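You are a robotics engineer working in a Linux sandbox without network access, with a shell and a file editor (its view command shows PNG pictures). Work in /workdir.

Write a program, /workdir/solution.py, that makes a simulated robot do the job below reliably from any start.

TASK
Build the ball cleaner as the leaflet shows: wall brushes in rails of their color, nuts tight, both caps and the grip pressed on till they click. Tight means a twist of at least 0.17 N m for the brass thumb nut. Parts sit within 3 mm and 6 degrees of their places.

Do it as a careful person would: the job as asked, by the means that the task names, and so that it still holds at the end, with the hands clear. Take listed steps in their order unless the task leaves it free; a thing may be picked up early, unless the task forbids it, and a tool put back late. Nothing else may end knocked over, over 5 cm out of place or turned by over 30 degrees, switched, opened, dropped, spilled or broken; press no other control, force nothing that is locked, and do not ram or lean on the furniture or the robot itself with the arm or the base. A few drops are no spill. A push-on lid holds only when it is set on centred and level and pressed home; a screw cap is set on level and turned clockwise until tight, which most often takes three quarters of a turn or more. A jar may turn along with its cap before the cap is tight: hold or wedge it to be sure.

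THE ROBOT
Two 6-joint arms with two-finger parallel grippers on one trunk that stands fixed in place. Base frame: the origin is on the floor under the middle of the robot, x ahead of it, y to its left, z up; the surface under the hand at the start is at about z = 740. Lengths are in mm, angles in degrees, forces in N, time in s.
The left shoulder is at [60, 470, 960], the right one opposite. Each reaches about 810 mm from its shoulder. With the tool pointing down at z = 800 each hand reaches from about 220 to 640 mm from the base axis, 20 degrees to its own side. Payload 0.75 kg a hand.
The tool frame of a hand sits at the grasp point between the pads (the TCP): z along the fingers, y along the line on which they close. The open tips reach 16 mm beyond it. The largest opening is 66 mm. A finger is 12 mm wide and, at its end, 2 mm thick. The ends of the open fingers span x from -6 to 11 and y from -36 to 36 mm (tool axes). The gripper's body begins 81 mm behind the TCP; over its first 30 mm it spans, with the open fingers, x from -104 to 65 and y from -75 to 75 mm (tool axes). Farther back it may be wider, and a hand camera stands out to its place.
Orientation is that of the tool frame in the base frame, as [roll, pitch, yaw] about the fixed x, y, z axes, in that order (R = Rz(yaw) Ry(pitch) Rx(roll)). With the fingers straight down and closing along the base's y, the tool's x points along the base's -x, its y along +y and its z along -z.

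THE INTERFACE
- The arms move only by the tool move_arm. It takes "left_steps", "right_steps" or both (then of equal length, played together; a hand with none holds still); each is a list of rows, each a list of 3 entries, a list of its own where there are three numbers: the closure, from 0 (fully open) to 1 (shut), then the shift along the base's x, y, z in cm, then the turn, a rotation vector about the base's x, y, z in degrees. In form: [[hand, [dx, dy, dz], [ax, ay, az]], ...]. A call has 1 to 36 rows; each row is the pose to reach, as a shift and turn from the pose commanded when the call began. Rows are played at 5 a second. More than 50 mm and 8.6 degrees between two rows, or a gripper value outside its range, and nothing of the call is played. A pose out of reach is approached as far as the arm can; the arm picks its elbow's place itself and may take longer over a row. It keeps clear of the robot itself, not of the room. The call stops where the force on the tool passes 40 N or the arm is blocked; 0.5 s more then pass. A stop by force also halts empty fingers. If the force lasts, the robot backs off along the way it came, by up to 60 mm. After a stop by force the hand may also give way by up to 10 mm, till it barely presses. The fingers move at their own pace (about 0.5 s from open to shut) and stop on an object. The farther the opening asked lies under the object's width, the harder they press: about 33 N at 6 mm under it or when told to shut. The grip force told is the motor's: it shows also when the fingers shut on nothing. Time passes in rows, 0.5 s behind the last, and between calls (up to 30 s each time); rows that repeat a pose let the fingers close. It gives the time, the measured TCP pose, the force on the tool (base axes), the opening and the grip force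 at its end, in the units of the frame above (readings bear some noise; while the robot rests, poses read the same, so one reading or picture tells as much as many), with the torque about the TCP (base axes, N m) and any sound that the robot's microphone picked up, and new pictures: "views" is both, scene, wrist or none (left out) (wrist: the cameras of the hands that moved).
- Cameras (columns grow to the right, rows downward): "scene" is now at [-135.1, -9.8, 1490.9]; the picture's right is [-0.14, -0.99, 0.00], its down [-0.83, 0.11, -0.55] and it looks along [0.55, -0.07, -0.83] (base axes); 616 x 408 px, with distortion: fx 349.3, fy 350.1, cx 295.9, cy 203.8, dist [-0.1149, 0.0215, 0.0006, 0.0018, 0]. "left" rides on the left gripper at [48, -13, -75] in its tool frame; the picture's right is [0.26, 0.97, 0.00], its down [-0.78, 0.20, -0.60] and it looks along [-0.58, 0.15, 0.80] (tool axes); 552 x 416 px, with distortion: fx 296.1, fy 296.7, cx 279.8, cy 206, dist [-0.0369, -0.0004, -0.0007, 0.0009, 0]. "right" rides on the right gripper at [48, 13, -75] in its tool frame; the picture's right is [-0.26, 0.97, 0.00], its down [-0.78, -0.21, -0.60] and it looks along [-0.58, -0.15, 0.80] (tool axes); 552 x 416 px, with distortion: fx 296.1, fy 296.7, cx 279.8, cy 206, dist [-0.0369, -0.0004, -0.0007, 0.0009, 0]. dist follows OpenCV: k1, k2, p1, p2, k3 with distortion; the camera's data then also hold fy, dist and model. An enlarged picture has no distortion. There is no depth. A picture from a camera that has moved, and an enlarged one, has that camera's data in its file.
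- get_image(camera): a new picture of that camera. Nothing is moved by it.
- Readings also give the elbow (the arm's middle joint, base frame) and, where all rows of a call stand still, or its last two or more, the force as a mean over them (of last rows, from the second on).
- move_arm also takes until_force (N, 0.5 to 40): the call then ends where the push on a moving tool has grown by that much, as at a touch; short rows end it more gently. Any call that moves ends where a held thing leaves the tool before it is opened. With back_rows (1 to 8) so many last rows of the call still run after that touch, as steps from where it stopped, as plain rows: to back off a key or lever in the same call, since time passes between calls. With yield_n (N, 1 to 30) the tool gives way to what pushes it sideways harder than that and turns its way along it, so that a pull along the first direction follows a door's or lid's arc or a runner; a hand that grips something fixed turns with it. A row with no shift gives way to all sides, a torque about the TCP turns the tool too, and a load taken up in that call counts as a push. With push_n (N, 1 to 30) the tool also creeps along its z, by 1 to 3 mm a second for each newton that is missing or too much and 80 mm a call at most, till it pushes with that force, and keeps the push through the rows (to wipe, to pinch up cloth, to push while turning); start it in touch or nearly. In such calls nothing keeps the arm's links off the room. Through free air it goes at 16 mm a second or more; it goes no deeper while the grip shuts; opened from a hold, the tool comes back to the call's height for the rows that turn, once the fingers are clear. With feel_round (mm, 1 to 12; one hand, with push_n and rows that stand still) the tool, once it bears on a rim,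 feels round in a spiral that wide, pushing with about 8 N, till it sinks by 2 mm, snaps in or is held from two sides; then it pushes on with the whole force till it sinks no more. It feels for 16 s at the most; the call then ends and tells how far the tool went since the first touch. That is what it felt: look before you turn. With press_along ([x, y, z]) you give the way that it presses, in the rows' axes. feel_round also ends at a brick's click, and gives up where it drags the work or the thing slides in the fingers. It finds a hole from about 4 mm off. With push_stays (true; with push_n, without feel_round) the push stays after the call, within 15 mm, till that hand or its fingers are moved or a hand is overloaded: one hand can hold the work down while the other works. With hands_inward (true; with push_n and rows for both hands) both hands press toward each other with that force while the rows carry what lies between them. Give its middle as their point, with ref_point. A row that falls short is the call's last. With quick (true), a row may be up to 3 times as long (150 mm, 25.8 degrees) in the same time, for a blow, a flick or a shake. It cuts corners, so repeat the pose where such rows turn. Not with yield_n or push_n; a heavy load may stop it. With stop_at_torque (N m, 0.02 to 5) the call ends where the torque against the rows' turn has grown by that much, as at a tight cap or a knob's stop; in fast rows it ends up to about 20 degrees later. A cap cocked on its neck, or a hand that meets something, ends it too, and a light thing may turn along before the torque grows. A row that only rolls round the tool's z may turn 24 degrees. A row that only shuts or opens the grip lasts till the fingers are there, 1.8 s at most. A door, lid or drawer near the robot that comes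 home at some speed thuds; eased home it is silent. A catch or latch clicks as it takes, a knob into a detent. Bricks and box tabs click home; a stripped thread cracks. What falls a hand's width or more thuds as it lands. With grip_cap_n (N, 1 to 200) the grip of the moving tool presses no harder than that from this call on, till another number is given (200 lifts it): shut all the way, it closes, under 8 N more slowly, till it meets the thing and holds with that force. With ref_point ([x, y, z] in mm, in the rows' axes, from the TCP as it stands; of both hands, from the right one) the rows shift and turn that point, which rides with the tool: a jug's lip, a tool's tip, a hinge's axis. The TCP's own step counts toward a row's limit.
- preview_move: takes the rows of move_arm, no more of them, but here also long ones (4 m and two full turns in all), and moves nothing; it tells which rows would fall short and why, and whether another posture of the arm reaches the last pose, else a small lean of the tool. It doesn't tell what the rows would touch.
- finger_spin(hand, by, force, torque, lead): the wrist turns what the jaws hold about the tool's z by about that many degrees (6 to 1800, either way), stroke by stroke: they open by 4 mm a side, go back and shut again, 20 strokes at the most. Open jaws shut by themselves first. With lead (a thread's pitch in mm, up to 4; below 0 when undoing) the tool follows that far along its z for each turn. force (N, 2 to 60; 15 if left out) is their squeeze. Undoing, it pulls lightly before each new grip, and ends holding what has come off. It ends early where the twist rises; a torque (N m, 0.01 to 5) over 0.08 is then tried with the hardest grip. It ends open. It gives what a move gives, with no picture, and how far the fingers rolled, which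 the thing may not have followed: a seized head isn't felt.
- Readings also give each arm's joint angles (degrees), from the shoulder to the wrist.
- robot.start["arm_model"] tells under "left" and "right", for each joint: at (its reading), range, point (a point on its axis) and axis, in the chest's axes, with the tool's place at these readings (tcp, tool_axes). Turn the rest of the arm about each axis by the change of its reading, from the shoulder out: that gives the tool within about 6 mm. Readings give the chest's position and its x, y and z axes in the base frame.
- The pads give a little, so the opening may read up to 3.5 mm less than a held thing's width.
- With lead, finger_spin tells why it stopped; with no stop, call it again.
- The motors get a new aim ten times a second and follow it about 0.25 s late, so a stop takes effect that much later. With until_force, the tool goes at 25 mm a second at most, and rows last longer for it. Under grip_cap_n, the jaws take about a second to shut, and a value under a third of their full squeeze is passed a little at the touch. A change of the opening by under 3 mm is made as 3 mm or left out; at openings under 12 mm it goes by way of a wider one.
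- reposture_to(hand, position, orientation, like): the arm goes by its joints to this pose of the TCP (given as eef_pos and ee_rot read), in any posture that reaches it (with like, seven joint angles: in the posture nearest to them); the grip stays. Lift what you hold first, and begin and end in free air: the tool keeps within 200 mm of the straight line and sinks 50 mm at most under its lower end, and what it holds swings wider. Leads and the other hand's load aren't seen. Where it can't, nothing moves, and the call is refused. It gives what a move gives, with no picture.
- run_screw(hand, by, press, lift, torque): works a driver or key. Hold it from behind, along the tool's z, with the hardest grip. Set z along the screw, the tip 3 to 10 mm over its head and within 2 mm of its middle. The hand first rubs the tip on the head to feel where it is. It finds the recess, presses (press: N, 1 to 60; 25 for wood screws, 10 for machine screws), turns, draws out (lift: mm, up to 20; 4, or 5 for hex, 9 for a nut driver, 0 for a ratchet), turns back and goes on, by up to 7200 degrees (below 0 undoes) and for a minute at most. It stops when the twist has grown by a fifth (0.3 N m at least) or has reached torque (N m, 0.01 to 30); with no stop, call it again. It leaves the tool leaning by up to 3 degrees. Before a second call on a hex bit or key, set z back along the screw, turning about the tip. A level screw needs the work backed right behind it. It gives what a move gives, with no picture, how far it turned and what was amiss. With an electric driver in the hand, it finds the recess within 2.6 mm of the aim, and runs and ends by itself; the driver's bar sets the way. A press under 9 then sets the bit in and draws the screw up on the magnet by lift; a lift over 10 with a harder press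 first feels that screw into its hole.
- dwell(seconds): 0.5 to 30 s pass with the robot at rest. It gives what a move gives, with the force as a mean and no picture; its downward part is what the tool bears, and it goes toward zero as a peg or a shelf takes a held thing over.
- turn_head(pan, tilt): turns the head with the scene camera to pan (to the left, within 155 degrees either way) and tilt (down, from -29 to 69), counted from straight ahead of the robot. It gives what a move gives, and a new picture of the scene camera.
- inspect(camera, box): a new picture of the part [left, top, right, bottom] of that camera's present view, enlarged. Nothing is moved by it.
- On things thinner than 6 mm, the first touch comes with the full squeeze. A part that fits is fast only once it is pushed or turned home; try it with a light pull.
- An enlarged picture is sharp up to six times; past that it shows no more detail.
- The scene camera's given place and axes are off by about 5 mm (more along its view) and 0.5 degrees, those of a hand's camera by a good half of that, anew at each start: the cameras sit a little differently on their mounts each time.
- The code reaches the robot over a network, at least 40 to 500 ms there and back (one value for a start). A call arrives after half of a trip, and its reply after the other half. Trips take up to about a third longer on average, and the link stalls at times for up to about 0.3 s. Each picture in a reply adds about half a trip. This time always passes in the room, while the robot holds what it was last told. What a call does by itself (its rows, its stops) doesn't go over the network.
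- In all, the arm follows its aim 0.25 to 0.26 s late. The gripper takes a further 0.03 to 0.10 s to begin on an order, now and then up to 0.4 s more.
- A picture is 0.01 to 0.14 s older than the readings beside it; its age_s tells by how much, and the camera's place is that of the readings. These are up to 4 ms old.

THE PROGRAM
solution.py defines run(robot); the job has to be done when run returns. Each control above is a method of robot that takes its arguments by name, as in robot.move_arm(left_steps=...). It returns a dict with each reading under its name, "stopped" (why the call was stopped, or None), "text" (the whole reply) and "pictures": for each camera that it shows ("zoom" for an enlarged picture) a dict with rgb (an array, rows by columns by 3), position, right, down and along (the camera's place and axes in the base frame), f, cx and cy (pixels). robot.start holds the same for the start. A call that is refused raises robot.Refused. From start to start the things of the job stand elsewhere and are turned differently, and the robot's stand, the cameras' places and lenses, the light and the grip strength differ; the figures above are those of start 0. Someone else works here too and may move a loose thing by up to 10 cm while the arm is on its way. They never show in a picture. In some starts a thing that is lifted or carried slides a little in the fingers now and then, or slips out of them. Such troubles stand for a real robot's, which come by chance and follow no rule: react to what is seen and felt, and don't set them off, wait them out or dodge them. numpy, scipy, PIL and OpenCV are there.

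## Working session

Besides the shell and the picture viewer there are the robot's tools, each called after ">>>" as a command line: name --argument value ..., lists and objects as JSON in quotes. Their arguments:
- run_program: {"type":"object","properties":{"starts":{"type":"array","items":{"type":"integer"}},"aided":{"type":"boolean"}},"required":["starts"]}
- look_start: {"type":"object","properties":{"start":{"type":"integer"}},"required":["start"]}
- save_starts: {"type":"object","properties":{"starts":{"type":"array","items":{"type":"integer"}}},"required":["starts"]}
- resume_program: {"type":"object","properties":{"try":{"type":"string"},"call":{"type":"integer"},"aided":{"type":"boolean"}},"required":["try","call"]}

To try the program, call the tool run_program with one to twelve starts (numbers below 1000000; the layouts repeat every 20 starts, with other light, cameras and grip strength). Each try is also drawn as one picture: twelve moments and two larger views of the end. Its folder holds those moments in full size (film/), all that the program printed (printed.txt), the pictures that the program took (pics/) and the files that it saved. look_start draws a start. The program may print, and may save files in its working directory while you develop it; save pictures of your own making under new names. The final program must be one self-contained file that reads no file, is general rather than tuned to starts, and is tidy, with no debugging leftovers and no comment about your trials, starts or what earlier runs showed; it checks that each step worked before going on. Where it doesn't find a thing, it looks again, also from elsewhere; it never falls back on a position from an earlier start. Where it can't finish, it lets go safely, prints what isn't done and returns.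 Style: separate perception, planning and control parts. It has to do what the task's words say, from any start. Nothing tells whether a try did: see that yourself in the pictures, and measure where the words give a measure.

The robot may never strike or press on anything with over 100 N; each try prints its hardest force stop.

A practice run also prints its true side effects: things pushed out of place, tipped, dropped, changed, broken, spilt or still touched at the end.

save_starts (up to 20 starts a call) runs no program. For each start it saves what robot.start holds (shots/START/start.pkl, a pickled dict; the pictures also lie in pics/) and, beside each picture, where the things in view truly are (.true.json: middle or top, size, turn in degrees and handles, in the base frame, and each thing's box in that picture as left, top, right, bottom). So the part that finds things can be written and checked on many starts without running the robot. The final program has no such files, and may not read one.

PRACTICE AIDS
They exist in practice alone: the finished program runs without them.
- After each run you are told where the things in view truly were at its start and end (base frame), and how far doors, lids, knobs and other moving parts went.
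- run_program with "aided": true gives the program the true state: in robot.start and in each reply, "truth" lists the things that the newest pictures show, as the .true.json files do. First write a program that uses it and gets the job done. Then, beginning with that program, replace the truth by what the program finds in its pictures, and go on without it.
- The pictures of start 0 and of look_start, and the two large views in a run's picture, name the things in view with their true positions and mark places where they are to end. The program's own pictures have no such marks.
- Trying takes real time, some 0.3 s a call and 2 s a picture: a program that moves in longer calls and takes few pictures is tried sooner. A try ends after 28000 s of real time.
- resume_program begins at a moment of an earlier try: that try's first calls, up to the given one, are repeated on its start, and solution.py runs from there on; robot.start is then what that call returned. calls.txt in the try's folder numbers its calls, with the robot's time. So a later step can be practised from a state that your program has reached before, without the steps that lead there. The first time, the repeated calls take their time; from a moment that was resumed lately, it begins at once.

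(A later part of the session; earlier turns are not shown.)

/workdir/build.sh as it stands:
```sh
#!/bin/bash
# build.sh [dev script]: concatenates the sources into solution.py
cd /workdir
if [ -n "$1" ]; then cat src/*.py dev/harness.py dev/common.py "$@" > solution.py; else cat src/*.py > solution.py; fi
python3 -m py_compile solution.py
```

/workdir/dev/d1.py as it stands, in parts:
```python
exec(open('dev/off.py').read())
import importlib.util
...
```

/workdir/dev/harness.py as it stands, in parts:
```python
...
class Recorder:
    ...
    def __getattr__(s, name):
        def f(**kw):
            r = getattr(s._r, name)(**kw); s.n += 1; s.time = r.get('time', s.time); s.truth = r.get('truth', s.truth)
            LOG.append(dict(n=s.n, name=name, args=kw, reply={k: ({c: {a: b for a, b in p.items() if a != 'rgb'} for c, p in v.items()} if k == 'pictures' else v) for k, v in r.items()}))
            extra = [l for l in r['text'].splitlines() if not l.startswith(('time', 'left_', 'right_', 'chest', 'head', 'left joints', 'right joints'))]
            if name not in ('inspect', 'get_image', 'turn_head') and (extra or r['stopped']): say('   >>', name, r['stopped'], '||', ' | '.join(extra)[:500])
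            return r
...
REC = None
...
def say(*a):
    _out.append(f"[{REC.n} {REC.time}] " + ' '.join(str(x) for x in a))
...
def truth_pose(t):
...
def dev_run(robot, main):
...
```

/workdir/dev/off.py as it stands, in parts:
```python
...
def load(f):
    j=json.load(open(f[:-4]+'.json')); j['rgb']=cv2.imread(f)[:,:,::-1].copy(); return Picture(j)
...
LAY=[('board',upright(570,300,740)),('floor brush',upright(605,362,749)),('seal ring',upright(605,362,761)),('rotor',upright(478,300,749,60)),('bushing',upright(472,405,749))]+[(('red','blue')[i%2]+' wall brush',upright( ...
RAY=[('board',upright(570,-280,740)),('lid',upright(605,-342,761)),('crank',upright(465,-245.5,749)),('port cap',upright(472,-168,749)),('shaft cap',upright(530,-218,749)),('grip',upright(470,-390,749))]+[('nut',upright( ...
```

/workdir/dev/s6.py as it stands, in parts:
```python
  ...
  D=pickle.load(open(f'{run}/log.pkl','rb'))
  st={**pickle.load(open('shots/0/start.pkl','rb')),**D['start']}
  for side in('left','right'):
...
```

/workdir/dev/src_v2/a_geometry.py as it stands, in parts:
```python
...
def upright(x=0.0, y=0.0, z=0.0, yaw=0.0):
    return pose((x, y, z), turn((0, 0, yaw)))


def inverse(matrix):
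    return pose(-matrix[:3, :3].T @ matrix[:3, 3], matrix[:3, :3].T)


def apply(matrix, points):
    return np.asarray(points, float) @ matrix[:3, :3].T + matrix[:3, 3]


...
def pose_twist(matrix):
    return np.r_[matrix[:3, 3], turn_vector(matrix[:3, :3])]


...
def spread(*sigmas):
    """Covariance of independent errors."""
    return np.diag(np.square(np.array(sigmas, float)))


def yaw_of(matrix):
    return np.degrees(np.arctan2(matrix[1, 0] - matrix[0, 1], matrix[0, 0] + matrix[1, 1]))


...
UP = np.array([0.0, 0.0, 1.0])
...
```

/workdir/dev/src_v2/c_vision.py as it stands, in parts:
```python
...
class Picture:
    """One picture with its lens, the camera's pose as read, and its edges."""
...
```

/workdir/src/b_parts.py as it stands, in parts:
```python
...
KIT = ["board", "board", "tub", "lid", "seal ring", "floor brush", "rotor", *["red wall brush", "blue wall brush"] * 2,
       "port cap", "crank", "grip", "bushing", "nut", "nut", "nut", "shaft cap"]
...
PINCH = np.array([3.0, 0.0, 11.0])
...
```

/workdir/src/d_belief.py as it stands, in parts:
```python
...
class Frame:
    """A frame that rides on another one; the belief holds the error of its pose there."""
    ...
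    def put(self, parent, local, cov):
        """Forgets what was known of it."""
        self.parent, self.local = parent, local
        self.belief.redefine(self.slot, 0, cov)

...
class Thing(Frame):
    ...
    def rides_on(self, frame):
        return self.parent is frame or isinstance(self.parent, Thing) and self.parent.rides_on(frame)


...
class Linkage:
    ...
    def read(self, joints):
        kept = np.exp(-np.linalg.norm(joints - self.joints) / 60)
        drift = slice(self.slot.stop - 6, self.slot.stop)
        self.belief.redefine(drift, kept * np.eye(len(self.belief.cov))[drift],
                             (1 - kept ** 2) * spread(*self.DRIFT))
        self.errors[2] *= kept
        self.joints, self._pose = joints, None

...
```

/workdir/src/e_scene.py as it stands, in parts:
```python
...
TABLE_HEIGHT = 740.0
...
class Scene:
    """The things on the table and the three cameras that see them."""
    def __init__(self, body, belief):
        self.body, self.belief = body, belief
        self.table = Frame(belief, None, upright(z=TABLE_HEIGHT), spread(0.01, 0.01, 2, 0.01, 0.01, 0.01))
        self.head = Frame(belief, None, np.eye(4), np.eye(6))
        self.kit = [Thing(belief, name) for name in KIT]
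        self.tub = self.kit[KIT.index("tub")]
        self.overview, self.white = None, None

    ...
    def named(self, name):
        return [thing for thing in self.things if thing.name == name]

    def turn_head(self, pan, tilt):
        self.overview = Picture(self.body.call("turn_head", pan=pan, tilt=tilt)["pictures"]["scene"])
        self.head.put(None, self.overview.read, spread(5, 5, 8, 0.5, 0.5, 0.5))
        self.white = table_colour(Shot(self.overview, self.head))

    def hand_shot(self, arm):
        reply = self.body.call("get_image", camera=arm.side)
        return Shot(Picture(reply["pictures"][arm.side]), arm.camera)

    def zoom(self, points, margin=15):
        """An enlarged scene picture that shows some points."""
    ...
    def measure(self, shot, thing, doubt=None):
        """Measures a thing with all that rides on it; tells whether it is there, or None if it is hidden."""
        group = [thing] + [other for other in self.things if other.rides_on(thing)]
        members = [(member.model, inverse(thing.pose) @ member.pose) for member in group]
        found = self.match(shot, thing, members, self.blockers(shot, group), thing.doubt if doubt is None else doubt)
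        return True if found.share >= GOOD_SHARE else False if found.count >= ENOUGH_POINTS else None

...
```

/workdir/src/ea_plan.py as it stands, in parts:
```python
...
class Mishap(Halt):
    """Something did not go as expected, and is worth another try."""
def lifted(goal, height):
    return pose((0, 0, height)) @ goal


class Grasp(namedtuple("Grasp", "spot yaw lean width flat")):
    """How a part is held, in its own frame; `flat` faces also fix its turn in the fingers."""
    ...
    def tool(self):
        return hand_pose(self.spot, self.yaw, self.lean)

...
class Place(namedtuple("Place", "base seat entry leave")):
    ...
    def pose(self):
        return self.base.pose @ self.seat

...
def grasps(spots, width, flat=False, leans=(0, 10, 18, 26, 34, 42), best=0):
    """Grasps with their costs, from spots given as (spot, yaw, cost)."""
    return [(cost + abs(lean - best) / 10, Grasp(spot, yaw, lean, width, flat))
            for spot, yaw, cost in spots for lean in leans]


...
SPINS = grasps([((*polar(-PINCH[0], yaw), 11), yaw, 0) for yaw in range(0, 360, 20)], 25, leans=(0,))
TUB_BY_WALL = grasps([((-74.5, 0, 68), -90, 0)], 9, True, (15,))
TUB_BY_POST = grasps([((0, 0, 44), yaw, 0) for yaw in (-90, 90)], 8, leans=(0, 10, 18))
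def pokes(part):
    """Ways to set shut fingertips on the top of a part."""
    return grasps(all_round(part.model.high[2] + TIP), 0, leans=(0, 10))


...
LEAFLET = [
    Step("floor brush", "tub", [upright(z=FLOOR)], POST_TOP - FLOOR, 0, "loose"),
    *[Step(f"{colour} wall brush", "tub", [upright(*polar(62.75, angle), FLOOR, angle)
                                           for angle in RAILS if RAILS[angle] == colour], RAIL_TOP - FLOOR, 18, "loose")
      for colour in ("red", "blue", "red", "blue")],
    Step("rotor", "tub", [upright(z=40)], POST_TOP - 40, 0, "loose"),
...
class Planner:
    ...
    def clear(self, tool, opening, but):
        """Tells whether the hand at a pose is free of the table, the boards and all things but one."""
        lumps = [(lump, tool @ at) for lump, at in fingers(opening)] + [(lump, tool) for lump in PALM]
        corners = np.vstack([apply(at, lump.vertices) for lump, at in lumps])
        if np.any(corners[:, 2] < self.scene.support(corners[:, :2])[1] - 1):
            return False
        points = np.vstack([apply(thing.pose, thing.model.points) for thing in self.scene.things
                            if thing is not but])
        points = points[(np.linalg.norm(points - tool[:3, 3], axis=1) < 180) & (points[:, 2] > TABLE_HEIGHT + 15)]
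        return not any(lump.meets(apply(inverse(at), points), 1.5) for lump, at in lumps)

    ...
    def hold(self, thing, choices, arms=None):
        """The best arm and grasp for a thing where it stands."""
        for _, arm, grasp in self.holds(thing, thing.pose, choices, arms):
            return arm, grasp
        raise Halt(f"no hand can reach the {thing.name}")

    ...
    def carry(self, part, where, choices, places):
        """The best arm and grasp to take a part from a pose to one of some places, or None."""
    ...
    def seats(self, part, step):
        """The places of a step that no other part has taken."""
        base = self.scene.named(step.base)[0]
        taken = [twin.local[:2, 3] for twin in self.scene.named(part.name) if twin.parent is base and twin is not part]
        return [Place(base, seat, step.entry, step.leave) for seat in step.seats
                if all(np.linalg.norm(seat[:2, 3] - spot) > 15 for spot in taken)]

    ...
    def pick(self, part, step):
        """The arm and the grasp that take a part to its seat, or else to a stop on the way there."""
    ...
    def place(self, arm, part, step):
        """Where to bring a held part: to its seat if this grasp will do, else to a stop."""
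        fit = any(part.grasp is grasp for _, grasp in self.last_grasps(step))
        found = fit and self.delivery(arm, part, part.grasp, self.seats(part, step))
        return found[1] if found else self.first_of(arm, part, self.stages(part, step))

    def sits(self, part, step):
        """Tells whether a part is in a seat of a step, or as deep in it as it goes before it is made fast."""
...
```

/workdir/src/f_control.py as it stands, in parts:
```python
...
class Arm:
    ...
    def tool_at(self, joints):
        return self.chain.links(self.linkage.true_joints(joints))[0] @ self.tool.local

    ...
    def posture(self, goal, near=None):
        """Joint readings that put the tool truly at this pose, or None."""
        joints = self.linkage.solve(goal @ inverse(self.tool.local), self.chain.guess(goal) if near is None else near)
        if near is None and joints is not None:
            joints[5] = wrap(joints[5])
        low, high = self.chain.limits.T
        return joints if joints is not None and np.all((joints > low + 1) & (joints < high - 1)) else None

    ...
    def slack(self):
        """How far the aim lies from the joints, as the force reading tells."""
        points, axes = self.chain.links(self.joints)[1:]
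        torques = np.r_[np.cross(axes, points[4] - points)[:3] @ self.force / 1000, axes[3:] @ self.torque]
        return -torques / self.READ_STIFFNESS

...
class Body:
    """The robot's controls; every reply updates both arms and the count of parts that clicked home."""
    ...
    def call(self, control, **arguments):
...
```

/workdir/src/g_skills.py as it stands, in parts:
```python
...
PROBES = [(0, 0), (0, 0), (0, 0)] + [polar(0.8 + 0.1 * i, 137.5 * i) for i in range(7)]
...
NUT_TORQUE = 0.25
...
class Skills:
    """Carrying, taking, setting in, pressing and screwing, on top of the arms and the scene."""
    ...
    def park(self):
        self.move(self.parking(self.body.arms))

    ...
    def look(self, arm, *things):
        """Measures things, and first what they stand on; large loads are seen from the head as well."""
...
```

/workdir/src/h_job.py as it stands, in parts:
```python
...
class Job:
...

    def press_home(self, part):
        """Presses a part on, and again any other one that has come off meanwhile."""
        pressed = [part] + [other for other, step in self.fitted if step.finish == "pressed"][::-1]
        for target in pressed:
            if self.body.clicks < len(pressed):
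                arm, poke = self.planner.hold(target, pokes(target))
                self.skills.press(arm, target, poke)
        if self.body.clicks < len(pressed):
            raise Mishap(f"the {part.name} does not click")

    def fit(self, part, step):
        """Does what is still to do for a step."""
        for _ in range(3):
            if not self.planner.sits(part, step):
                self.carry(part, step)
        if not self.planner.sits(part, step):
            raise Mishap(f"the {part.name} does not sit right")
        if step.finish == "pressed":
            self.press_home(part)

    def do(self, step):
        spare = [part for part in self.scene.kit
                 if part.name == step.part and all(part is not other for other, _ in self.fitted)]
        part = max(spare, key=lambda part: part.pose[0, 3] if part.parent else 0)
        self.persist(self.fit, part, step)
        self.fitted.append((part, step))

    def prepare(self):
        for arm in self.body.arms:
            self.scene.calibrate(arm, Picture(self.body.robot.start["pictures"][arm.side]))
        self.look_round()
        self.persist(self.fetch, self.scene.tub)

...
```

```bash
cd /workdir; python3 - <<'E'
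p='src/ea_plan.py'; s=open(p).read()
s=s.replace('''        points = np.vstack([apply(thing.pose, thing.model.points) for thing in self.scene.things
                            if thing is not but])
        points = points[(np.linalg.norm(points - tool[:3, 3], axis=1) < 180) & (points[:, 2] > TABLE_HEIGHT + 15)]
''','''        points = np.vstack([np.zeros((0, 3))] + [apply(thing.pose, thing.model.points) for thing in self.scene.things
                                                 if thing is not but and thing.name != "board"])
        points = points[np.linalg.norm(points - tool[:3, 3], axis=1) < 180]
''')
s=s.replace('''TUB_BY_WALL = grasps([((-74.5, 0, 68), -90, 0)], 9, True, (15,))''','''TUB_BY_WALL = grasps([((-74.5, 0, 68), yaw, cost) for yaw, cost in ((-90, 0), (90, 0.5))], 9, True, (15, 26, 34))''')
open(p,'w').write(s)
p='src/e_scene.py'; s=open(p).read()
s=s.replace('''        self.head = Frame(belief, None, np.eye(4), np.eye(6))
''','''        self.neck = Frame(belief, None, np.eye(4), np.eye(6))
        self.head = Frame(belief, self.neck, np.eye(4), spread(5, 5, 8, 0.5, 0.5, 0.5))
''').replace('''        self.head.put(None, self.overview.read, spread(5, 5, 8, 0.5, 0.5, 0.5))
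''','''        self.neck.put(None, self.overview.read, spread(1, 1, 1, 0.15, 0.15, 0.15))
''')
open(p,'w').write(s)
p='src/h_job.py'; s=open(p).read()
old=s[s.index("    def press_home"):s.index("    def do(self")]
new='''    def press_home(self, part):
        """Presses a part on, and any other one that has come off meanwhile; tells whether all clicked."""
        pressed = [part] + [other for other, step in self.fitted if step.finish == "pressed"][::-1]
        for target in pressed[:1] + pressed:
            if self.body.clicks < len(pressed):
                arm, poke = self.planner.hold(target, pokes(target))
                self.skills.press(arm, target, poke)
        return self.body.clicks >= len(pressed)

    def fit(self, part, step):
        """Does what is still to do for a step."""
        for _ in range(3):
            if not self.planner.sits(part, step):
                self.carry(part, step)
        if not self.planner.sits(part, step):
            raise Mishap(f"the {part.name} does not sit right")
        if step.finish == "pressed":
            if not self.press_home(part):
                raise Mishap(f"the {part.name} does not click")
            part.put(part.parent, step.seats[0], spread(0.5, 0.5, 1, 1, 1, 0.01))
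            part.fast = True

'''
s=s.replace(old,new)
open(p,'w').write(s)

p='dev/harness.py'; s=open(p).read()
s=s.replace("""'chest', 'head', 'left joints', 'right joints'))]""","""'chest', 'head', 'left joints', 'right joints', 'stops so far'))]""")
s=s.replace("' | '.join(extra)[:500]","' | '.join(extra)[:700]")
open(p,'w').write(s)
E
cat > dev/common.py <<'E'
_follow = Body.follow
def follow(self, ways, speed, free=True):
    r = _follow(self, ways, speed, free)
    for a, w in ways.items():
        say(f"move {a.side[0]} by {(a.tool_at(w[-1]) - a.tool_at(w[0]))[:3,3].round(1)} off {(a.tool.pose - a.tool_at(w[-1]))[:3,3].round(1)} Fz {a.force[2]} w {a.width}" + ('' if free else ' C'))
    return r
Body.follow = follow
_grip = Body.grip
def grip(self, a, opening):
    _grip(self, a, opening); say('grip', a.side, a.opening, '->', a.width, a.squeeze, a.force)
Body.grip = grip
_strain = Body.strain
def strain(self, a, aim):
    r = _strain(self, a, aim); say('  strain', a.tool.pose[:3, 3].round(1), 'F', a.force, 'T', a.torque, 'w', a.width, 'clicks', self.clicks); return r
Body.strain = strain
def truths():
    out = []
    for t in REC.truth or []:
        n, T = truth_pose(t)
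        if n: out.append((n, T, t))
    return out
def say_truth(scene, *names):
    T = truths(); tub = [p for n, p, _ in T if n == 'tub']
    for n, p, t in T:
        if n in names:
            q = inverse(tub[0]) @ p if tub and n != 'tub' else p
            if n == 'tub' or not tub or np.linalg.norm(q[:2, 3]) < 130: say('   TRUTH', n, q[:3, 3].round(1), round(yaw_of(q), 1), {k: v for k, v in t.items() if k not in ('name', 'centre', 'yaw', 'box', 'camera')})
_lower = Skills.lower
def lower(self, arm, part, place, aside=(0, 0)):
    say('  before lower', pose_twist(inverse(place.pose) @ part.pose).round(1), 'aside', np.round(aside, 1))
    h = _lower(self, arm, part, place, aside)
    say('  LOWERED', part.name, pose_twist(inverse(place.pose) @ part.pose).round(1), 'F', arm.force)
    return h
Skills.lower = lower
_pinch = Skills.pinch
def pinch(self, arm, part, grasp):
    say('===== PINCH', part.name, arm.side, np.round(grasp.spot), grasp.yaw, grasp.lean, 'at', part.pose[:3, 3].round())
    _pinch(self, arm, part, grasp)
Skills.pinch = pinch
_take = Skills.take
def take(self, arm, part, grasp):
    _take(self, arm, part, grasp); say('  in hand', pose_twist(grasp.tool @ part.local).round(1))
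Skills.take = take
_release = Skills.release
def release(self, arm, part, place):
    try: _release(self, arm, part, place)
    finally:
        say('  RELEASED', part.name, pose_twist(inverse(place.seat) @ part.local).round(1)); say_truth(self.scene, part.name, 'rotor' if place.base is not part.root else '')
Skills.release = release
_press = Skills.press
def press(self, arm, part, poke):
    say('===== PRESS', part.name, arm.side, poke.yaw, poke.lean, 'touch', (part.pose @ poke.tool)[:3, 3].round(1))
    _press(self, arm, part, poke)
Skills.press = press
_drag = Skills.drag
def drag(self, arm, tub, grasp, goal):
    _drag(self, arm, tub, grasp, goal); say('  DRAGGED', tub.pose[:3, 3].round(1), round(yaw_of(tub.pose), 1)); say_truth(self.scene, 'tub')
Skills.drag = drag
_survey = Scene.survey
def survey(self, suspects=()):
    t0 = _time.process_time(); _survey(self, suspects)
    say('SURVEY', f'{_time.process_time() - t0:.0f}s', 'missing', [t.name for t in self.missing], '; '.join(f"{t.name} {t.pose[:3, 3].round()} {yaw_of(t.pose):.0f}" for t in self.things if not t.rides_on(self.tub)))
Scene.survey = survey
_mishap = Mishap.__init__
def mishap(self, *a):
    _mishap(self, *a); say('MISHAP', *a)
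Mishap.__init__ = mishap
def checkpoint(name, job):
    body, scene = job.body, job.scene; ov = scene.overview; owners = scene.belief.owners
    snap = dict(n=REC.n + OFFSET, cov=scene.belief.cov, white=scene.white, overview={k: v for k, v in vars(ov).items() if k in ('focal', 'centre', 'dist', 'read', 'size')}, clicks=body.clicks,
        fitted=[owners.index(p) for p, _ in job.fitted],
        owners=[dict(kind=type(o).__name__, name=getattr(o, 'name', None), local=getattr(o, 'local', None), parent=owners.index(o.parent) if getattr(o, 'parent', None) else None, errors=getattr(o, 'errors', None),
                     extra={k: (tuple(v) if k == 'grasp' and v is not None else v) for k, v in vars(o).items() if k not in ('belief', 'parent', 'local', 'slot', 'name', 'model', 'period', 'chain', 'joints', 'errors', '_pose')}) for o in owners],
        arms=[dict(aim=a.aim, opening=a.opening, chain=dict(vars(a.chain))) for a in body.arms])
    pickle.dump(snap, open(f'ck_{snap["n"]:03d}_{name.replace(" ", "_")}.pkl', 'wb'))
    say('CHECKPOINT', name, 'call', snap['n'])
_do = Job.do
def do(self, step):
    _do(self, step); checkpoint(step.part, self)
Job.do = do
OFFSET = 0
def restore(robot, path):
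    global OFFSET
    snap = pickle.load(open(path, 'rb')); OFFSET = snap['n']
    st0 = pickle.load(open('/workdir/shots/0/start.pkl', 'rb'))
    robot.start = {**st0, **{k: v for k, v in robot.start.items() if k != 'pictures'}}
    job = Job(robot); body, scene = job.body, job.scene; belief = scene.belief
    for a, d in zip(body.arms, snap['arms']): vars(a.chain).update(d['chain']); a.read(robot.start); a.aim, a.opening = d['aim'], d['opening']
    for o, d in zip(belief.owners, snap['owners']):
        if d['kind'] == 'Linkage': o.errors = d['errors']; o._pose = None
        else:
            o.local = d['local']; o.parent = belief.owners[d['parent']] if d['parent'] is not None else None; vars(o).update(d['extra'])
            if getattr(o, 'grasp', None) is not None: o.grasp = Grasp(*o.grasp)
    belief.cov = snap['cov']; scene.white = snap['white']; scene.overview = Picture.__new__(Picture); vars(scene.overview).update(snap['overview'])
    body.clicks = snap['clicks']; job.fitted = [(belief.owners[i], steps(belief.owners[i].name)[0]) for i in snap['fitted']]
    return job
def layout(robot):
    d = [np.abs(np.array(pickle.load(open(f'/workdir/shots/{i}/start.pkl', 'rb'))['left_eef_pos']) - robot.start['left_eef_pos']).sum() for i in range(20)]
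    return int(np.argmin(d))
def steps(*names):
    return [next(s for s in LEAFLET if s.part == n) for n in names]
def finish(job):
    job.skills.park(); tub = job.scene.tub; job.scene.measure(job.scene.zoom(np.vstack([tub.corners, tub.corners + 50 * UP])), tub); say_truth(job.scene, *KIT)
def run(robot): dev_run(robot, main)
E
cat > dev/p1.py <<'E'
exec(open('dev/off.py').read())
class Fake: start=pickle.load(open('shots/0/start.pkl','rb'))
def trial(x,y,yaw,verbose=False):
    job=Job(Fake()); sc=job.scene; P=job.planner; tiny=np.eye(6)*1e-4
    for n,T in LAY+RAY:
        next(t for t in sc.kit if t.name==n and not t.parent).put(sc.table,inverse(sc.table.pose)@T,tiny)
    tub=sc.tub; out=[]
    for far in ((520,10),(543,27),(620,-60),(335,-35)):
        tub.put(sc.table,upright(*far,0,0),tiny); arm,g=P.hold(tub,TUB_BY_WALL if far[0]>400 else TUB_BY_POST); out.append(f'{arm.side[0]}{g.yaw}/{g.lean}')
    tub.put(sc.table,upright(x,y,0,yaw),tiny)
    for step in LEAFLET:
        part=max([p for p in sc.named(step.part) if not p.rides_on(tub)],key=lambda p:p.pose[0,3])
        while True:
            t=time.time()
            try:
                arm,g=P.pick(part,step); a=arm.posture(part.pose@g.tool); part.grasp=g; pl=P.place(arm,part,step)
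            except Halt as e: out.append('FAIL '+step.part); part.put(tub,step.seats[0],tiny); break
            b=arm.posture(lifted(pl.pose@g.tool,pl.leave))
            if verbose: print(f'{part.name:16s} {arm.side} spot {np.round(g.spot)} yaw {g.yaw} lean {g.lean} J7 {a[5]:.0f} {b[5]:.0f} to {pl.pose[:3,3].round()} {yaw_of(pl.seat):.0f}  {time.time()-t:.1f}s')
            out.append(f'{arm.side[0]}{g.lean}'+('*' if pl.base is sc.table else ''))
            part.put(pl.base,pl.seat,tiny)
            if step.finish=='pressed': arm,g=P.hold(part,pokes(part)); out.append(f'({arm.side[0]}{g.lean})')
            if pl.base is not sc.table: assert P.sits(part,step); break
    print(x,y,yaw,' '.join(out))
trial(292,-35,6,True)
for a in sys.argv[1:]: trial(*eval(a))
E
python3 dev/p1.py 304,-30,0 304,-42,12 285,-25,-3
```

```text
floor brush      left spot [ 0  0 20] yaw 340 lean 0 J7 -9 -9 to [292. -35. 756.] -60  0.1s
red wall brush   left spot [-1  0 55] yaw 0 lean 18 J7 35 30 to [341. -74. 756.] -45  0.0s
blue wall brush  left spot [-1  0 55] yaw 0 lean 34 J7 42 -86 to [253. -84. 756.] -135  0.0s
red wall brush   left spot [-1  0 55] yaw 0 lean 18 J7 52 -155 to [243.   4. 756.] 135  0.0s
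blue wall brush  left spot [-1  0 55] yaw 0 lean 18 J7 43 119 to [331.  14. 756.] 45  0.0s
rotor            left spot [ 0  0 60] yaw 280 lean 0 J7 2 -9 to [292. -35. 780.] 0  0.1s
seal ring        left spot [ 5. 75.  3.] yaw -4 lean 0 J7 -1 64 to [292. -35. 818.] 0  0.0s
lid              right spot [-46   0  13] yaw 30 lean 0 J7 -16 30 to [292. -35. 823.] 0  0.0s
nut              right spot [ 0  0 11] yaw 20 lean 34 J7 14 -52 to [460. -60. 740.] 40  0.2s
nut              right spot [-3. -0. 11.] yaw 0 lean 0 J7 6 -7 to [ 271. -120.  828.] 60  0.1s
nut              right spot [ 0  0 11] yaw 20 lean 18 J7 13 -21 to [460. -60. 740.] 40  0.3s
nut              right spot [-3. -0. 11.] yaw 0 lean 0 J7 6 8 to [380. -26. 828.] 40  0.1s
nut              right spot [-2. -2. 11.] yaw 40 lean 0 J7 -7 3 to [253.  44. 828.] 20  0.1s
port cap         right spot [0 0 9] yaw 40 lean 0 J7 -4 1 to [246. -40. 832.] 20  0.1s
bushing          left spot [ 0  0 15] yaw 0 lean 0 J7 9 51 to [292. -35. 822.] -20  0.2s
crank            right spot [  0 -16   9] yaw -90 lean 0 J7 117 145 to [292. -35. 849.] 0  0.0s
shaft cap        right spot [0 0 9] yaw 20 lean 0 J7 8 -4 to [292. -35. 861.] 40  0.1s
grip             right spot [ 0  0 22] yaw 20 lean 0 J7 -9 -9 to [299. -97. 859.] 40  0.1s
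292 -35 6 l-90/15 l-90/15 r90/34 r90/0 l0 l18 l34 l18 l18 l0 l0 r0 r34* r0 r18* r0 r0 r0 (r0) l0 r0 r0 (r0) r0 (r0)
304 -30 0 l-90/15 l-90/15 r90/34 r90/0 l0 l18 l34 l18 l18 l0 l0 r0 r34* r0 r18* r0 r0 r0 (r0) l0 r0 r0 (r0) r0 (r0)
304 -42 12 l-90/15 l-90/15 r90/34 r90/0 l0 l18 l34 l18 l18 l10 l0 r0 r34* r0 r18* r0 r0 r0 (r0) l10 r0 r0 (r0) r0 (r0)
285 -25 -3 l-90/15 l-90/15 r90/34 r90/0 l0 l18 l34 l18 l18 l0 l0 r0 r34* r0 r18* r0 r0 r0 (r0) l0 r0 r0 (r0) r0 (r0)
```

```bash
cd /workdir; cat > dev/x5.py <<'E'
_insert = Skills.insert
def insert(self, arm, part, place):
    if part.name in ('nut', 'grip'):
        keep = PROBES[:]; del PROBES[2:]
        try: _insert(self, arm, part, place._replace(leave=3))
        except Mishap as m:
            if 'does not go in' not in str(m): raise
        finally: PROBES[:] = keep
        self.look(arm, place.base, part); say('  seen at', pose_twist(inverse(place.pose) @ part.pose).round(1)); say_truth(self.scene, part.name)
    else: _insert(self, arm, part, place)
Skills.insert = insert
def screw(self, arm):
    for i in range(5):
        reply = self.body.call("finger_spin", hand=arm.side, by=1080, force=15, torque=NUT_TORQUE, lead=1.0)
        arm.aim, arm.opening = arm.joints + arm.slack(), arm.width
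        say('  spun', arm.tool.pose[:3, 3].round(1), 'F', arm.force, 'T', arm.torque, 'w', arm.width, 'J7', arm.joints[5].round(), {k: v for k, v in reply.items() if not k.startswith(('left', 'right', 'chest', 'head', 'truth', 'text', 'pictures'))})
        self.scene.hand_shot(arm); say_truth(self.scene, 'nut')
        if reply["stopped"] or "tight" in reply["text"] or "twist" in reply["text"]: return True
    return False
Skills.screw = screw
Job.TRIES = 2
def main(robot):
    k = layout(robot); job = Job(robot); say('layout', k)
    job.prepare(); checkpoint('drag', job)
    A = ['seal ring', 'lid', 'nut', 'port cap', 'nut']; B = ['floor brush', 'rotor', 'seal ring', 'lid', 'bushing', 'crank']
    todo = {0: A, 1: A, 2: B + ['shaft cap', 'grip'], 3: B + ['grip', 'shaft cap'], 4: A, 5: B + ['shaft cap', 'grip']}[k]
    for step in steps(*todo):
        try: job.do(step)
        except Halt as h: say('HALT', h); break
    finish(job)
E
./build.sh dev/x5.py
```

```text
(no output)
```

>>> run_program --starts '[0,1,2,3,4,5]' --aided true

```text
start 0: the program ran to its end; ended at 348 s after 174 calls; force stops 0; side effects: none; picture: runs/011_start0/film.png
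truly, at the start (base frame, mm): ball cleaner tub middle [515.0, 11.0, 791.0], turned -94.0 degrees; round floor brush middle [605.0, 362.0, 761.0], turned -90.0 degrees; red wall brush middle [460.0, 185.0, 779.0], turned -90.0 degrees; red wall brush middle [600.0, 185.0, 779.0], turned -90.0 degrees; blue wall brush middle [530.0, 185.0, 779.0], turned -90.0 degrees; blue wall brush middle [670.0, 185.0, 779.0], turned -90.0 degrees; paddle rotor middle [473.0, 291.0, 793.0], turned -30.0 degrees; seal ring middle [615.0, 362.0, 763.0], turned -90.0 degrees; teal bushing middle [472.0, 405.0, 758.0], turned -90.0 degrees; ball cleaner lid middle [615.0, -342.0, 769.0], turned -90.0 degrees; crank arm middle [465.0, -275.0, 767.0], turned -90.0 degrees; brass thumb nut middle [675.0, -155.0, 757.0], turned -90.0 degrees; brass thumb nut middle [610.0, -155.0, 757.0], turned -90.0 degrees; brass thumb nut middle [545.0, -155.0, 757.0], turned -90.0 degrees; green port cap middle [472.0, -168.0, 755.0], turned -90.0 degrees; black shaft cap middle [530.0, -218.0, 757.0], turned -90.0 degrees
truly, at the end (base frame, mm): ball cleaner tub middle [298.0, -50.0, 791.0], turned -90.0 degrees; round floor brush middle [605.0, 362.0, 761.0], turned -90.0 degrees; red wall brush middle [460.0, 185.0, 779.0], turned -90.0 degrees; red wall brush middle [600.0, 185.0, 779.0], turned -90.0 degrees; blue wall brush middle [530.0, 185.0, 779.0], turned -90.0 degrees; blue wall brush middle [670.0, 185.0, 779.0], turned -90.0 degrees; paddle rotor middle [473.0, 291.0, 793.0], turned -30.0 degrees; seal ring middle [305.0, -51.0, 820.0], turned -90.0 degrees; teal bushing middle [472.0, 405.0, 758.0], turned -90.0 degrees; ball cleaner lid middle [306.0, -51.0, 831.0], turned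 -90.0 degrees; crank arm middle [464.0, -276.0, 767.0], turned -90.0 degrees; brass thumb nut middle [283.0, -157.0, 748.0], turned -150.0 degrees; brass thumb nut middle [609.0, -156.0, 757.0], turned -90.0 degrees; brass thumb nut middle [544.0, -156.0, 757.0], turned -90.0 degrees; green port cap middle [471.0, -169.0, 755.0], turned -90.0 degrees; black shaft cap middle [529.0, -219.0, 757.0], turned -90.0 degrees
Trouble: the nut is not where it was.
Trouble: the nut is not where it was.

start 1: the program ran to its end; ended at 204 s after 127 calls; force stops 0; side effects: none; picture: runs/011_start1/film.png
truly, at the start (base frame, mm): ball cleaner tub middle [493.0, 20.0, 791.0], turned -96.0 degrees; round floor brush middle [605.0, 362.0, 761.0], turned -90.0 degrees; red wall brush middle [460.0, 185.0, 779.0], turned -90.0 degrees; red wall brush middle [600.0, 185.0, 779.0], turned -90.0 degrees; blue wall brush middle [530.0, 185.0, 779.0], turned -90.0 degrees; blue wall brush middle [670.0, 185.0, 779.0], turned -90.0 degrees; paddle rotor middle [473.0, 291.0, 793.0], turned -30.0 degrees; seal ring middle [615.0, 362.0, 763.0], turned -90.0 degrees; teal bushing middle [472.0, 405.0, 758.0], turned -90.0 degrees; ball cleaner lid middle [615.0, -342.0, 769.0], turned -90.0 degrees; crank arm middle [465.0, -275.0, 767.0], turned -90.0 degrees; brass thumb nut middle [675.0, -155.0, 757.0], turned -90.0 degrees; brass thumb nut middle [610.0, -155.0, 757.0], turned -90.0 degrees; brass thumb nut middle [545.0, -155.0, 757.0], turned -90.0 degrees; green port cap middle [472.0, -168.0, 755.0], turned -90.0 degrees; black shaft cap middle [530.0, -218.0, 757.0], turned -90.0 degrees
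truly, at the end (base frame, mm): ball cleaner tub middle [298.0, -37.0, 791.0], turned -87.0 degrees; round floor brush middle [605.0, 362.0, 761.0], turned -90.0 degrees; red wall brush middle [460.0, 185.0, 779.0], turned -90.0 degrees; red wall brush middle [600.0, 185.0, 779.0], turned -90.0 degrees; blue wall brush middle [530.0, 185.0, 779.0], turned -90.0 degrees; blue wall brush middle [670.0, 185.0, 779.0], turned -90.0 degrees; paddle rotor middle [473.0, 291.0, 793.0], turned -30.0 degrees; seal ring middle [306.0, -36.0, 820.0], turned -87.0 degrees; teal bushing middle [472.0, 405.0, 758.0], turned -90.0 degrees; ball cleaner lid middle [306.0, -36.0, 831.0], turned -87.0 degrees; crank arm middle [447.0, -271.0, 767.0], turned -119.0 degrees; brass thumb nut middle [481.0, -301.0, 757.0], turned -93.0 degrees; brass thumb nut middle [607.0, -155.0, 757.0], turned -90.0 degrees; brass thumb nut middle [542.0, -155.0, 757.0], turned -90.0 degrees; green port cap middle [469.0, -168.0, 755.0], turned -90.0 degrees; black shaft cap middle [527.0, -218.0, 757.0], turned -90.0 degrees
Trouble: the right arm cannot reach [ 466. -306.  804.].
Trouble: the right arm cannot reach [ 466. -306.  821.].
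e, *KIT)
    ~~~~~~~~~~~~~~~^^
  File "solution.py", line 1595, in park
    self.move(self.parking(self.body.arms))
              ~~~~~~~~~~~~^^^^^^^^^^^^^^^^
  File "solution.py", line 1580, in parking
    return {arm: self.route(arm, goal) for arm, goal in goals.items()
                 ~~~~~~~~~~^^^^^^^^^^^
  File "solution.py", line 1573, in route
    rise = arm.line(self.raised(arm, arm.tool.pose, top + 22))
  File "solution.py", line 1411, in line
    raise Mishap(f"the {self.side} arm cannot reach {goal[:3, 3].round()}")
<run_path>.Mishap: the right arm cannot reach [ 466. -306.  821.]

start 2: the program ran to its end; ended at 206 s after 146 calls; force stops 0; side effects: none; picture: runs/011_start2/film.png
truly, at the start (base frame, mm): ball cleaner tub middle [500.0, -2.0, 791.0], turned -90.0 degrees; round floor brush middle [589.0, 373.0, 761.0], turned -89.0 degrees; red wall brush middle [448.0, 192.0, 779.0], turned -89.0 degrees; red wall brush middle [588.0, 196.0, 779.0], turned -89.0 degrees; blue wall brush middle [518.0, 194.0, 779.0], turned -89.0 degrees; blue wall brush middle [658.0, 198.0, 779.0], turned -89.0 degrees; paddle rotor middle [459.0, 299.0, 793.0], turned -29.0 degrees; seal ring middle [599.0, 373.0, 763.0], turned -89.0 degrees; teal bushing middle [455.0, 412.0, 758.0], turned -89.0 degrees; ball cleaner lid middle [615.0, -342.0, 769.0], turned -90.0 degrees; crank arm middle [465.0, -275.0, 767.0], turned -90.0 degrees; brass thumb nut middle [675.0, -155.0, 757.0], turned -90.0 degrees; brass thumb nut middle [610.0, -155.0, 757.0], turned -90.0 degrees; brass thumb nut middle [545.0, -155.0, 757.0], turned -90.0 degrees; green port cap middle [472.0, -168.0, 755.0], turned -90.0 degrees; black shaft cap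 middle [530.0, -218.0, 757.0], turned -90.0 degrees
truly, at the end (base frame, mm): ball cleaner tub middle [301.0, -41.0, 791.0], turned -87.0 degrees; round floor brush middle [299.0, -42.0, 768.0], turned -126.0 degrees; red wall brush middle [448.0, 192.0, 779.0], turned -88.0 degrees; red wall brush middle [589.0, 196.0, 779.0], turned -88.0 degrees; blue wall brush middle [517.0, 190.0, 781.0], turned -88.0 degrees; blue wall brush middle [658.0, 198.0, 779.0], turned -88.0 degrees; paddle rotor middle [288.0, -42.0, 824.0], turned -88.0 degrees; seal ring middle [594.0, 255.0, 783.0], turned -81.0 degrees; teal bushing middle [455.0, 412.0, 758.0], turned -88.0 degrees; ball cleaner lid middle [615.0, -342.0, 769.0], turned -90.0 degrees; crank arm middle [465.0, -275.0, 767.0], turned -90.0 degrees; brass thumb nut middle [675.0, -155.0, 757.0], turned -90.0 degrees; brass thumb nut middle [610.0, -155.0, 757.0], turned -90.0 degrees; brass thumb nut middle [545.0, -155.0, 757.0], turned -90.0 degrees; green port cap middle [472.0, -168.0, 755.0], turned -90.0 degrees; black shaft cap middle [530.0, -218.0, 757.0], turned -90.0 degrees
Trouble: the seal ring slipped out of the fingers.

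start 3: the program ran to its end; ended at 501 s after 375 calls; force stops 0; side effects: bw tip is still touched; picture: runs/011_start3/film.png
truly, at the start (base frame, mm): ball cleaner tub middle [478.0, 12.0, 791.0], turned -92.0 degrees; round floor brush middle [602.0, 363.0, 761.0], turned -90.0 degrees; red wall brush middle [458.0, 186.0, 779.0], turned -90.0 degrees; red wall brush middle [598.0, 186.0, 779.0], turned -90.0 degrees; blue wall brush middle [528.0, 186.0, 779.0], turned -90.0 degrees; blue wall brush middle [668.0, 186.0, 779.0], turned -90.0 degrees; paddle rotor middle [471.0, 292.0, 793.0], turned -30.0 degrees; seal ring middle [613.0, 363.0, 763.0], turned -90.0 degrees; teal bushing middle [469.0, 406.0, 758.0], turned -90.0 degrees; ball cleaner lid middle [615.0, -342.0, 769.0], turned -90.0 degrees; crank arm middle [465.0, -275.0, 767.0], turned -90.0 degrees; brass thumb nut middle [675.0, -155.0, 757.0], turned -90.0 degrees; brass thumb nut middle [610.0, -155.0, 757.0], turned -90.0 degrees; brass thumb nut middle [545.0, -155.0, 757.0], turned -90.0 degrees; green port cap middle [472.0, -168.0, 755.0], turned -90.0 degrees; black shaft cap middle [530.0, -218.0, 757.0], turned -90.0 degrees
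truly, at the end (base frame, mm): ball cleaner tub middle [295.0, -43.0, 791.0], turned -85.0 degrees; round floor brush middle [293.0, -43.0, 768.0], turned -144.0 degrees; red wall brush middle [458.0, 186.0, 779.0], turned -90.0 degrees; red wall brush middle [598.0, 186.0, 779.0], turned -90.0 degrees; blue wall brush middle [528.0, 186.0, 779.0], turned -90.0 degrees; blue wall brush middle [668.0, 187.0, 779.0], turned -90.0 degrees; paddle rotor middle [283.0, -47.0, 824.0], turned -82.0 degrees; seal ring middle [304.0, -42.0, 820.0], turned -85.0 degrees; teal bushing middle [293.0, -45.0, 833.0], turned -96.0 degrees; ball cleaner lid middle [303.0, -43.0, 831.0], turned -85.0 degrees; crank arm middle [298.0, -78.0, 863.0], turned -83.0 degrees; brass thumb nut middle [674.0, -156.0, 757.0], turned -90.0 degrees; brass thumb nut middle [609.0, -155.0, 757.0], turned -90.0 degrees; brass thumb nut middle [544.0, -155.0, 757.0], turned -90.0 degrees; green port cap middle [471.0, -168.0, 755.0], turned -90.0 degrees; black shaft cap middle [347.0, -544.0, 962.0], turned -110.0 degrees
Trouble: the rotor is not where it was.
Trouble: the rotor is not where it was.

start 4: the program ran to its end; ended at 458 s after 313 calls; force stops 0; side effects: none; picture: runs/011_start4/film.png
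truly, at the start (base frame, mm): ball cleaner tub middle [488.0, -1.0, 791.0], turned -93.0 degrees; round floor brush middle [598.0, 347.0, 761.0], turned -91.0 degrees; red wall brush middle [451.0, 172.0, 779.0], turned -91.0 degrees; red wall brush middle [591.0, 170.0, 779.0], turned -91.0 degrees; blue wall brush middle [521.0, 171.0, 779.0], turned -91.0 degrees; blue wall brush middle [661.0, 170.0, 779.0], turned -91.0 degrees; paddle rotor middle [465.0, 278.0, 793.0], turned -31.0 degrees; seal ring middle [608.0, 347.0, 763.0], turned -91.0 degrees; teal bushing middle [465.0, 392.0, 758.0], turned -91.0 degrees; ball cleaner lid middle [615.0, -342.0, 769.0], turned -90.0 degrees; crank arm middle [465.0, -274.0, 767.0], turned -90.0 degrees; brass thumb nut middle [675.0, -155.0, 757.0], turned -90.0 degrees; brass thumb nut middle [610.0, -155.0, 757.0], turned -90.0 degrees; brass thumb nut middle [545.0, -155.0, 757.0], turned -90.0 degrees; green port cap middle [472.0, -168.0, 755.0], turned -90.0 degrees; black shaft cap middle [530.0, -218.0, 757.0], turned -90.0 degrees
truly, at the end (base frame, mm): ball cleaner tub middle [295.0, -40.0, 791.0], turned -85.0 degrees; round floor brush middle [598.0, 347.0, 761.0], turned -91.0 degrees; red wall brush middle [451.0, 172.0, 779.0], turned -91.0 degrees; red wall brush middle [591.0, 170.0, 779.0], turned -91.0 degrees; blue wall brush middle [521.0, 171.0, 779.0], turned -91.0 degrees; blue wall brush middle [661.0, 170.0, 779.0], turned -91.0 degrees; paddle rotor middle [465.0, 278.0, 793.0], turned -31.0 degrees; seal ring middle [304.0, -40.0, 820.0], turned -85.0 degrees; teal bushing middle [465.0, 392.0, 758.0], turned -91.0 degrees; ball cleaner lid middle [303.0, -39.0, 831.0], turned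 -85.0 degrees; crank arm middle [462.0, -276.0, 767.0], turned -90.0 degrees; brass thumb nut middle [227.0, -165.0, 750.0], turned 149.0 degrees; brass thumb nut middle [607.0, -156.0, 757.0], turned -90.0 degrees; brass thumb nut middle [542.0, -156.0, 757.0], turned -90.0 degrees; green port cap middle [469.0, -169.0, 755.0], turned -90.0 degrees; black shaft cap middle [527.0, -219.0, 757.0], turned -90.0 degrees
Trouble: the lid does not go in.
Trouble: the nut is not where it was.
Trouble: the nut is not where it was.

start 5: the program ran to its end; ended at 327 s after 260 calls; force stops 0; side effects: none; picture: runs/011_start5/film.png
truly, at the start (base frame, mm): ball cleaner tub middle [509.0, -1.0, 791.0], turned -93.0 degrees; round floor brush middle [605.0, 362.0, 761.0], turned -90.0 degrees; red wall brush middle [460.0, 185.0, 779.0], turned -90.0 degrees; red wall brush middle [600.0, 185.0, 779.0], turned -90.0 degrees; blue wall brush middle [530.0, 185.0, 779.0], turned -90.0 degrees; blue wall brush middle [670.0, 185.0, 779.0], turned -90.0 degrees; paddle rotor middle [473.0, 291.0, 793.0], turned -30.0 degrees; seal ring middle [615.0, 362.0, 763.0], turned -90.0 degrees; teal bushing middle [472.0, 405.0, 758.0], turned -90.0 degrees; ball cleaner lid middle [615.0, -342.0, 769.0], turned -90.0 degrees; crank arm middle [465.0, -275.0, 767.0], turned -90.0 degrees; brass thumb nut middle [675.0, -155.0, 757.0], turned -90.0 degrees; brass thumb nut middle [610.0, -155.0, 757.0], turned -90.0 degrees; brass thumb nut middle [545.0, -155.0, 757.0], turned -90.0 degrees; green port cap middle [472.0, -168.0, 755.0], turned -90.0 degrees; black shaft cap middle [530.0, -218.0, 757.0], turned -90.0 degrees
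truly, at the end (base frame, mm): ball cleaner tub middle [300.0, -40.0, 791.0], turned -87.0 degrees; round floor brush middle [297.0, -41.0, 768.0], turned -126.0 degrees; red wall brush middle [459.0, 185.0, 779.0], turned -90.0 degrees; red wall brush middle [599.0, 185.0, 779.0], turned -90.0 degrees; blue wall brush middle [529.0, 185.0, 779.0], turned -90.0 degrees; blue wall brush middle [669.0, 185.0, 779.0], turned -90.0 degrees; paddle rotor middle [287.0, -41.0, 824.0], turned -87.0 degrees; seal ring middle [308.0, -40.0, 820.0], turned -87.0 degrees; teal bushing middle [298.0, -40.0, 832.0], turned -106.0 degrees; ball cleaner lid middle [308.0, -40.0, 831.0], turned -87.0 degrees; crank arm middle [464.0, -274.0, 767.0], turned -90.0 degrees; brass thumb nut middle [675.0, -155.0, 757.0], turned -90.0 degrees; brass thumb nut middle [610.0, -155.0, 757.0], turned -90.0 degrees; brass thumb nut middle [545.0, -155.0, 757.0], turned -90.0 degrees; green port cap middle [472.0, -168.0, 755.0], turned -90.0 degrees; black shaft cap middle [530.0, -218.0, 757.0], turned -90.0 degrees
```

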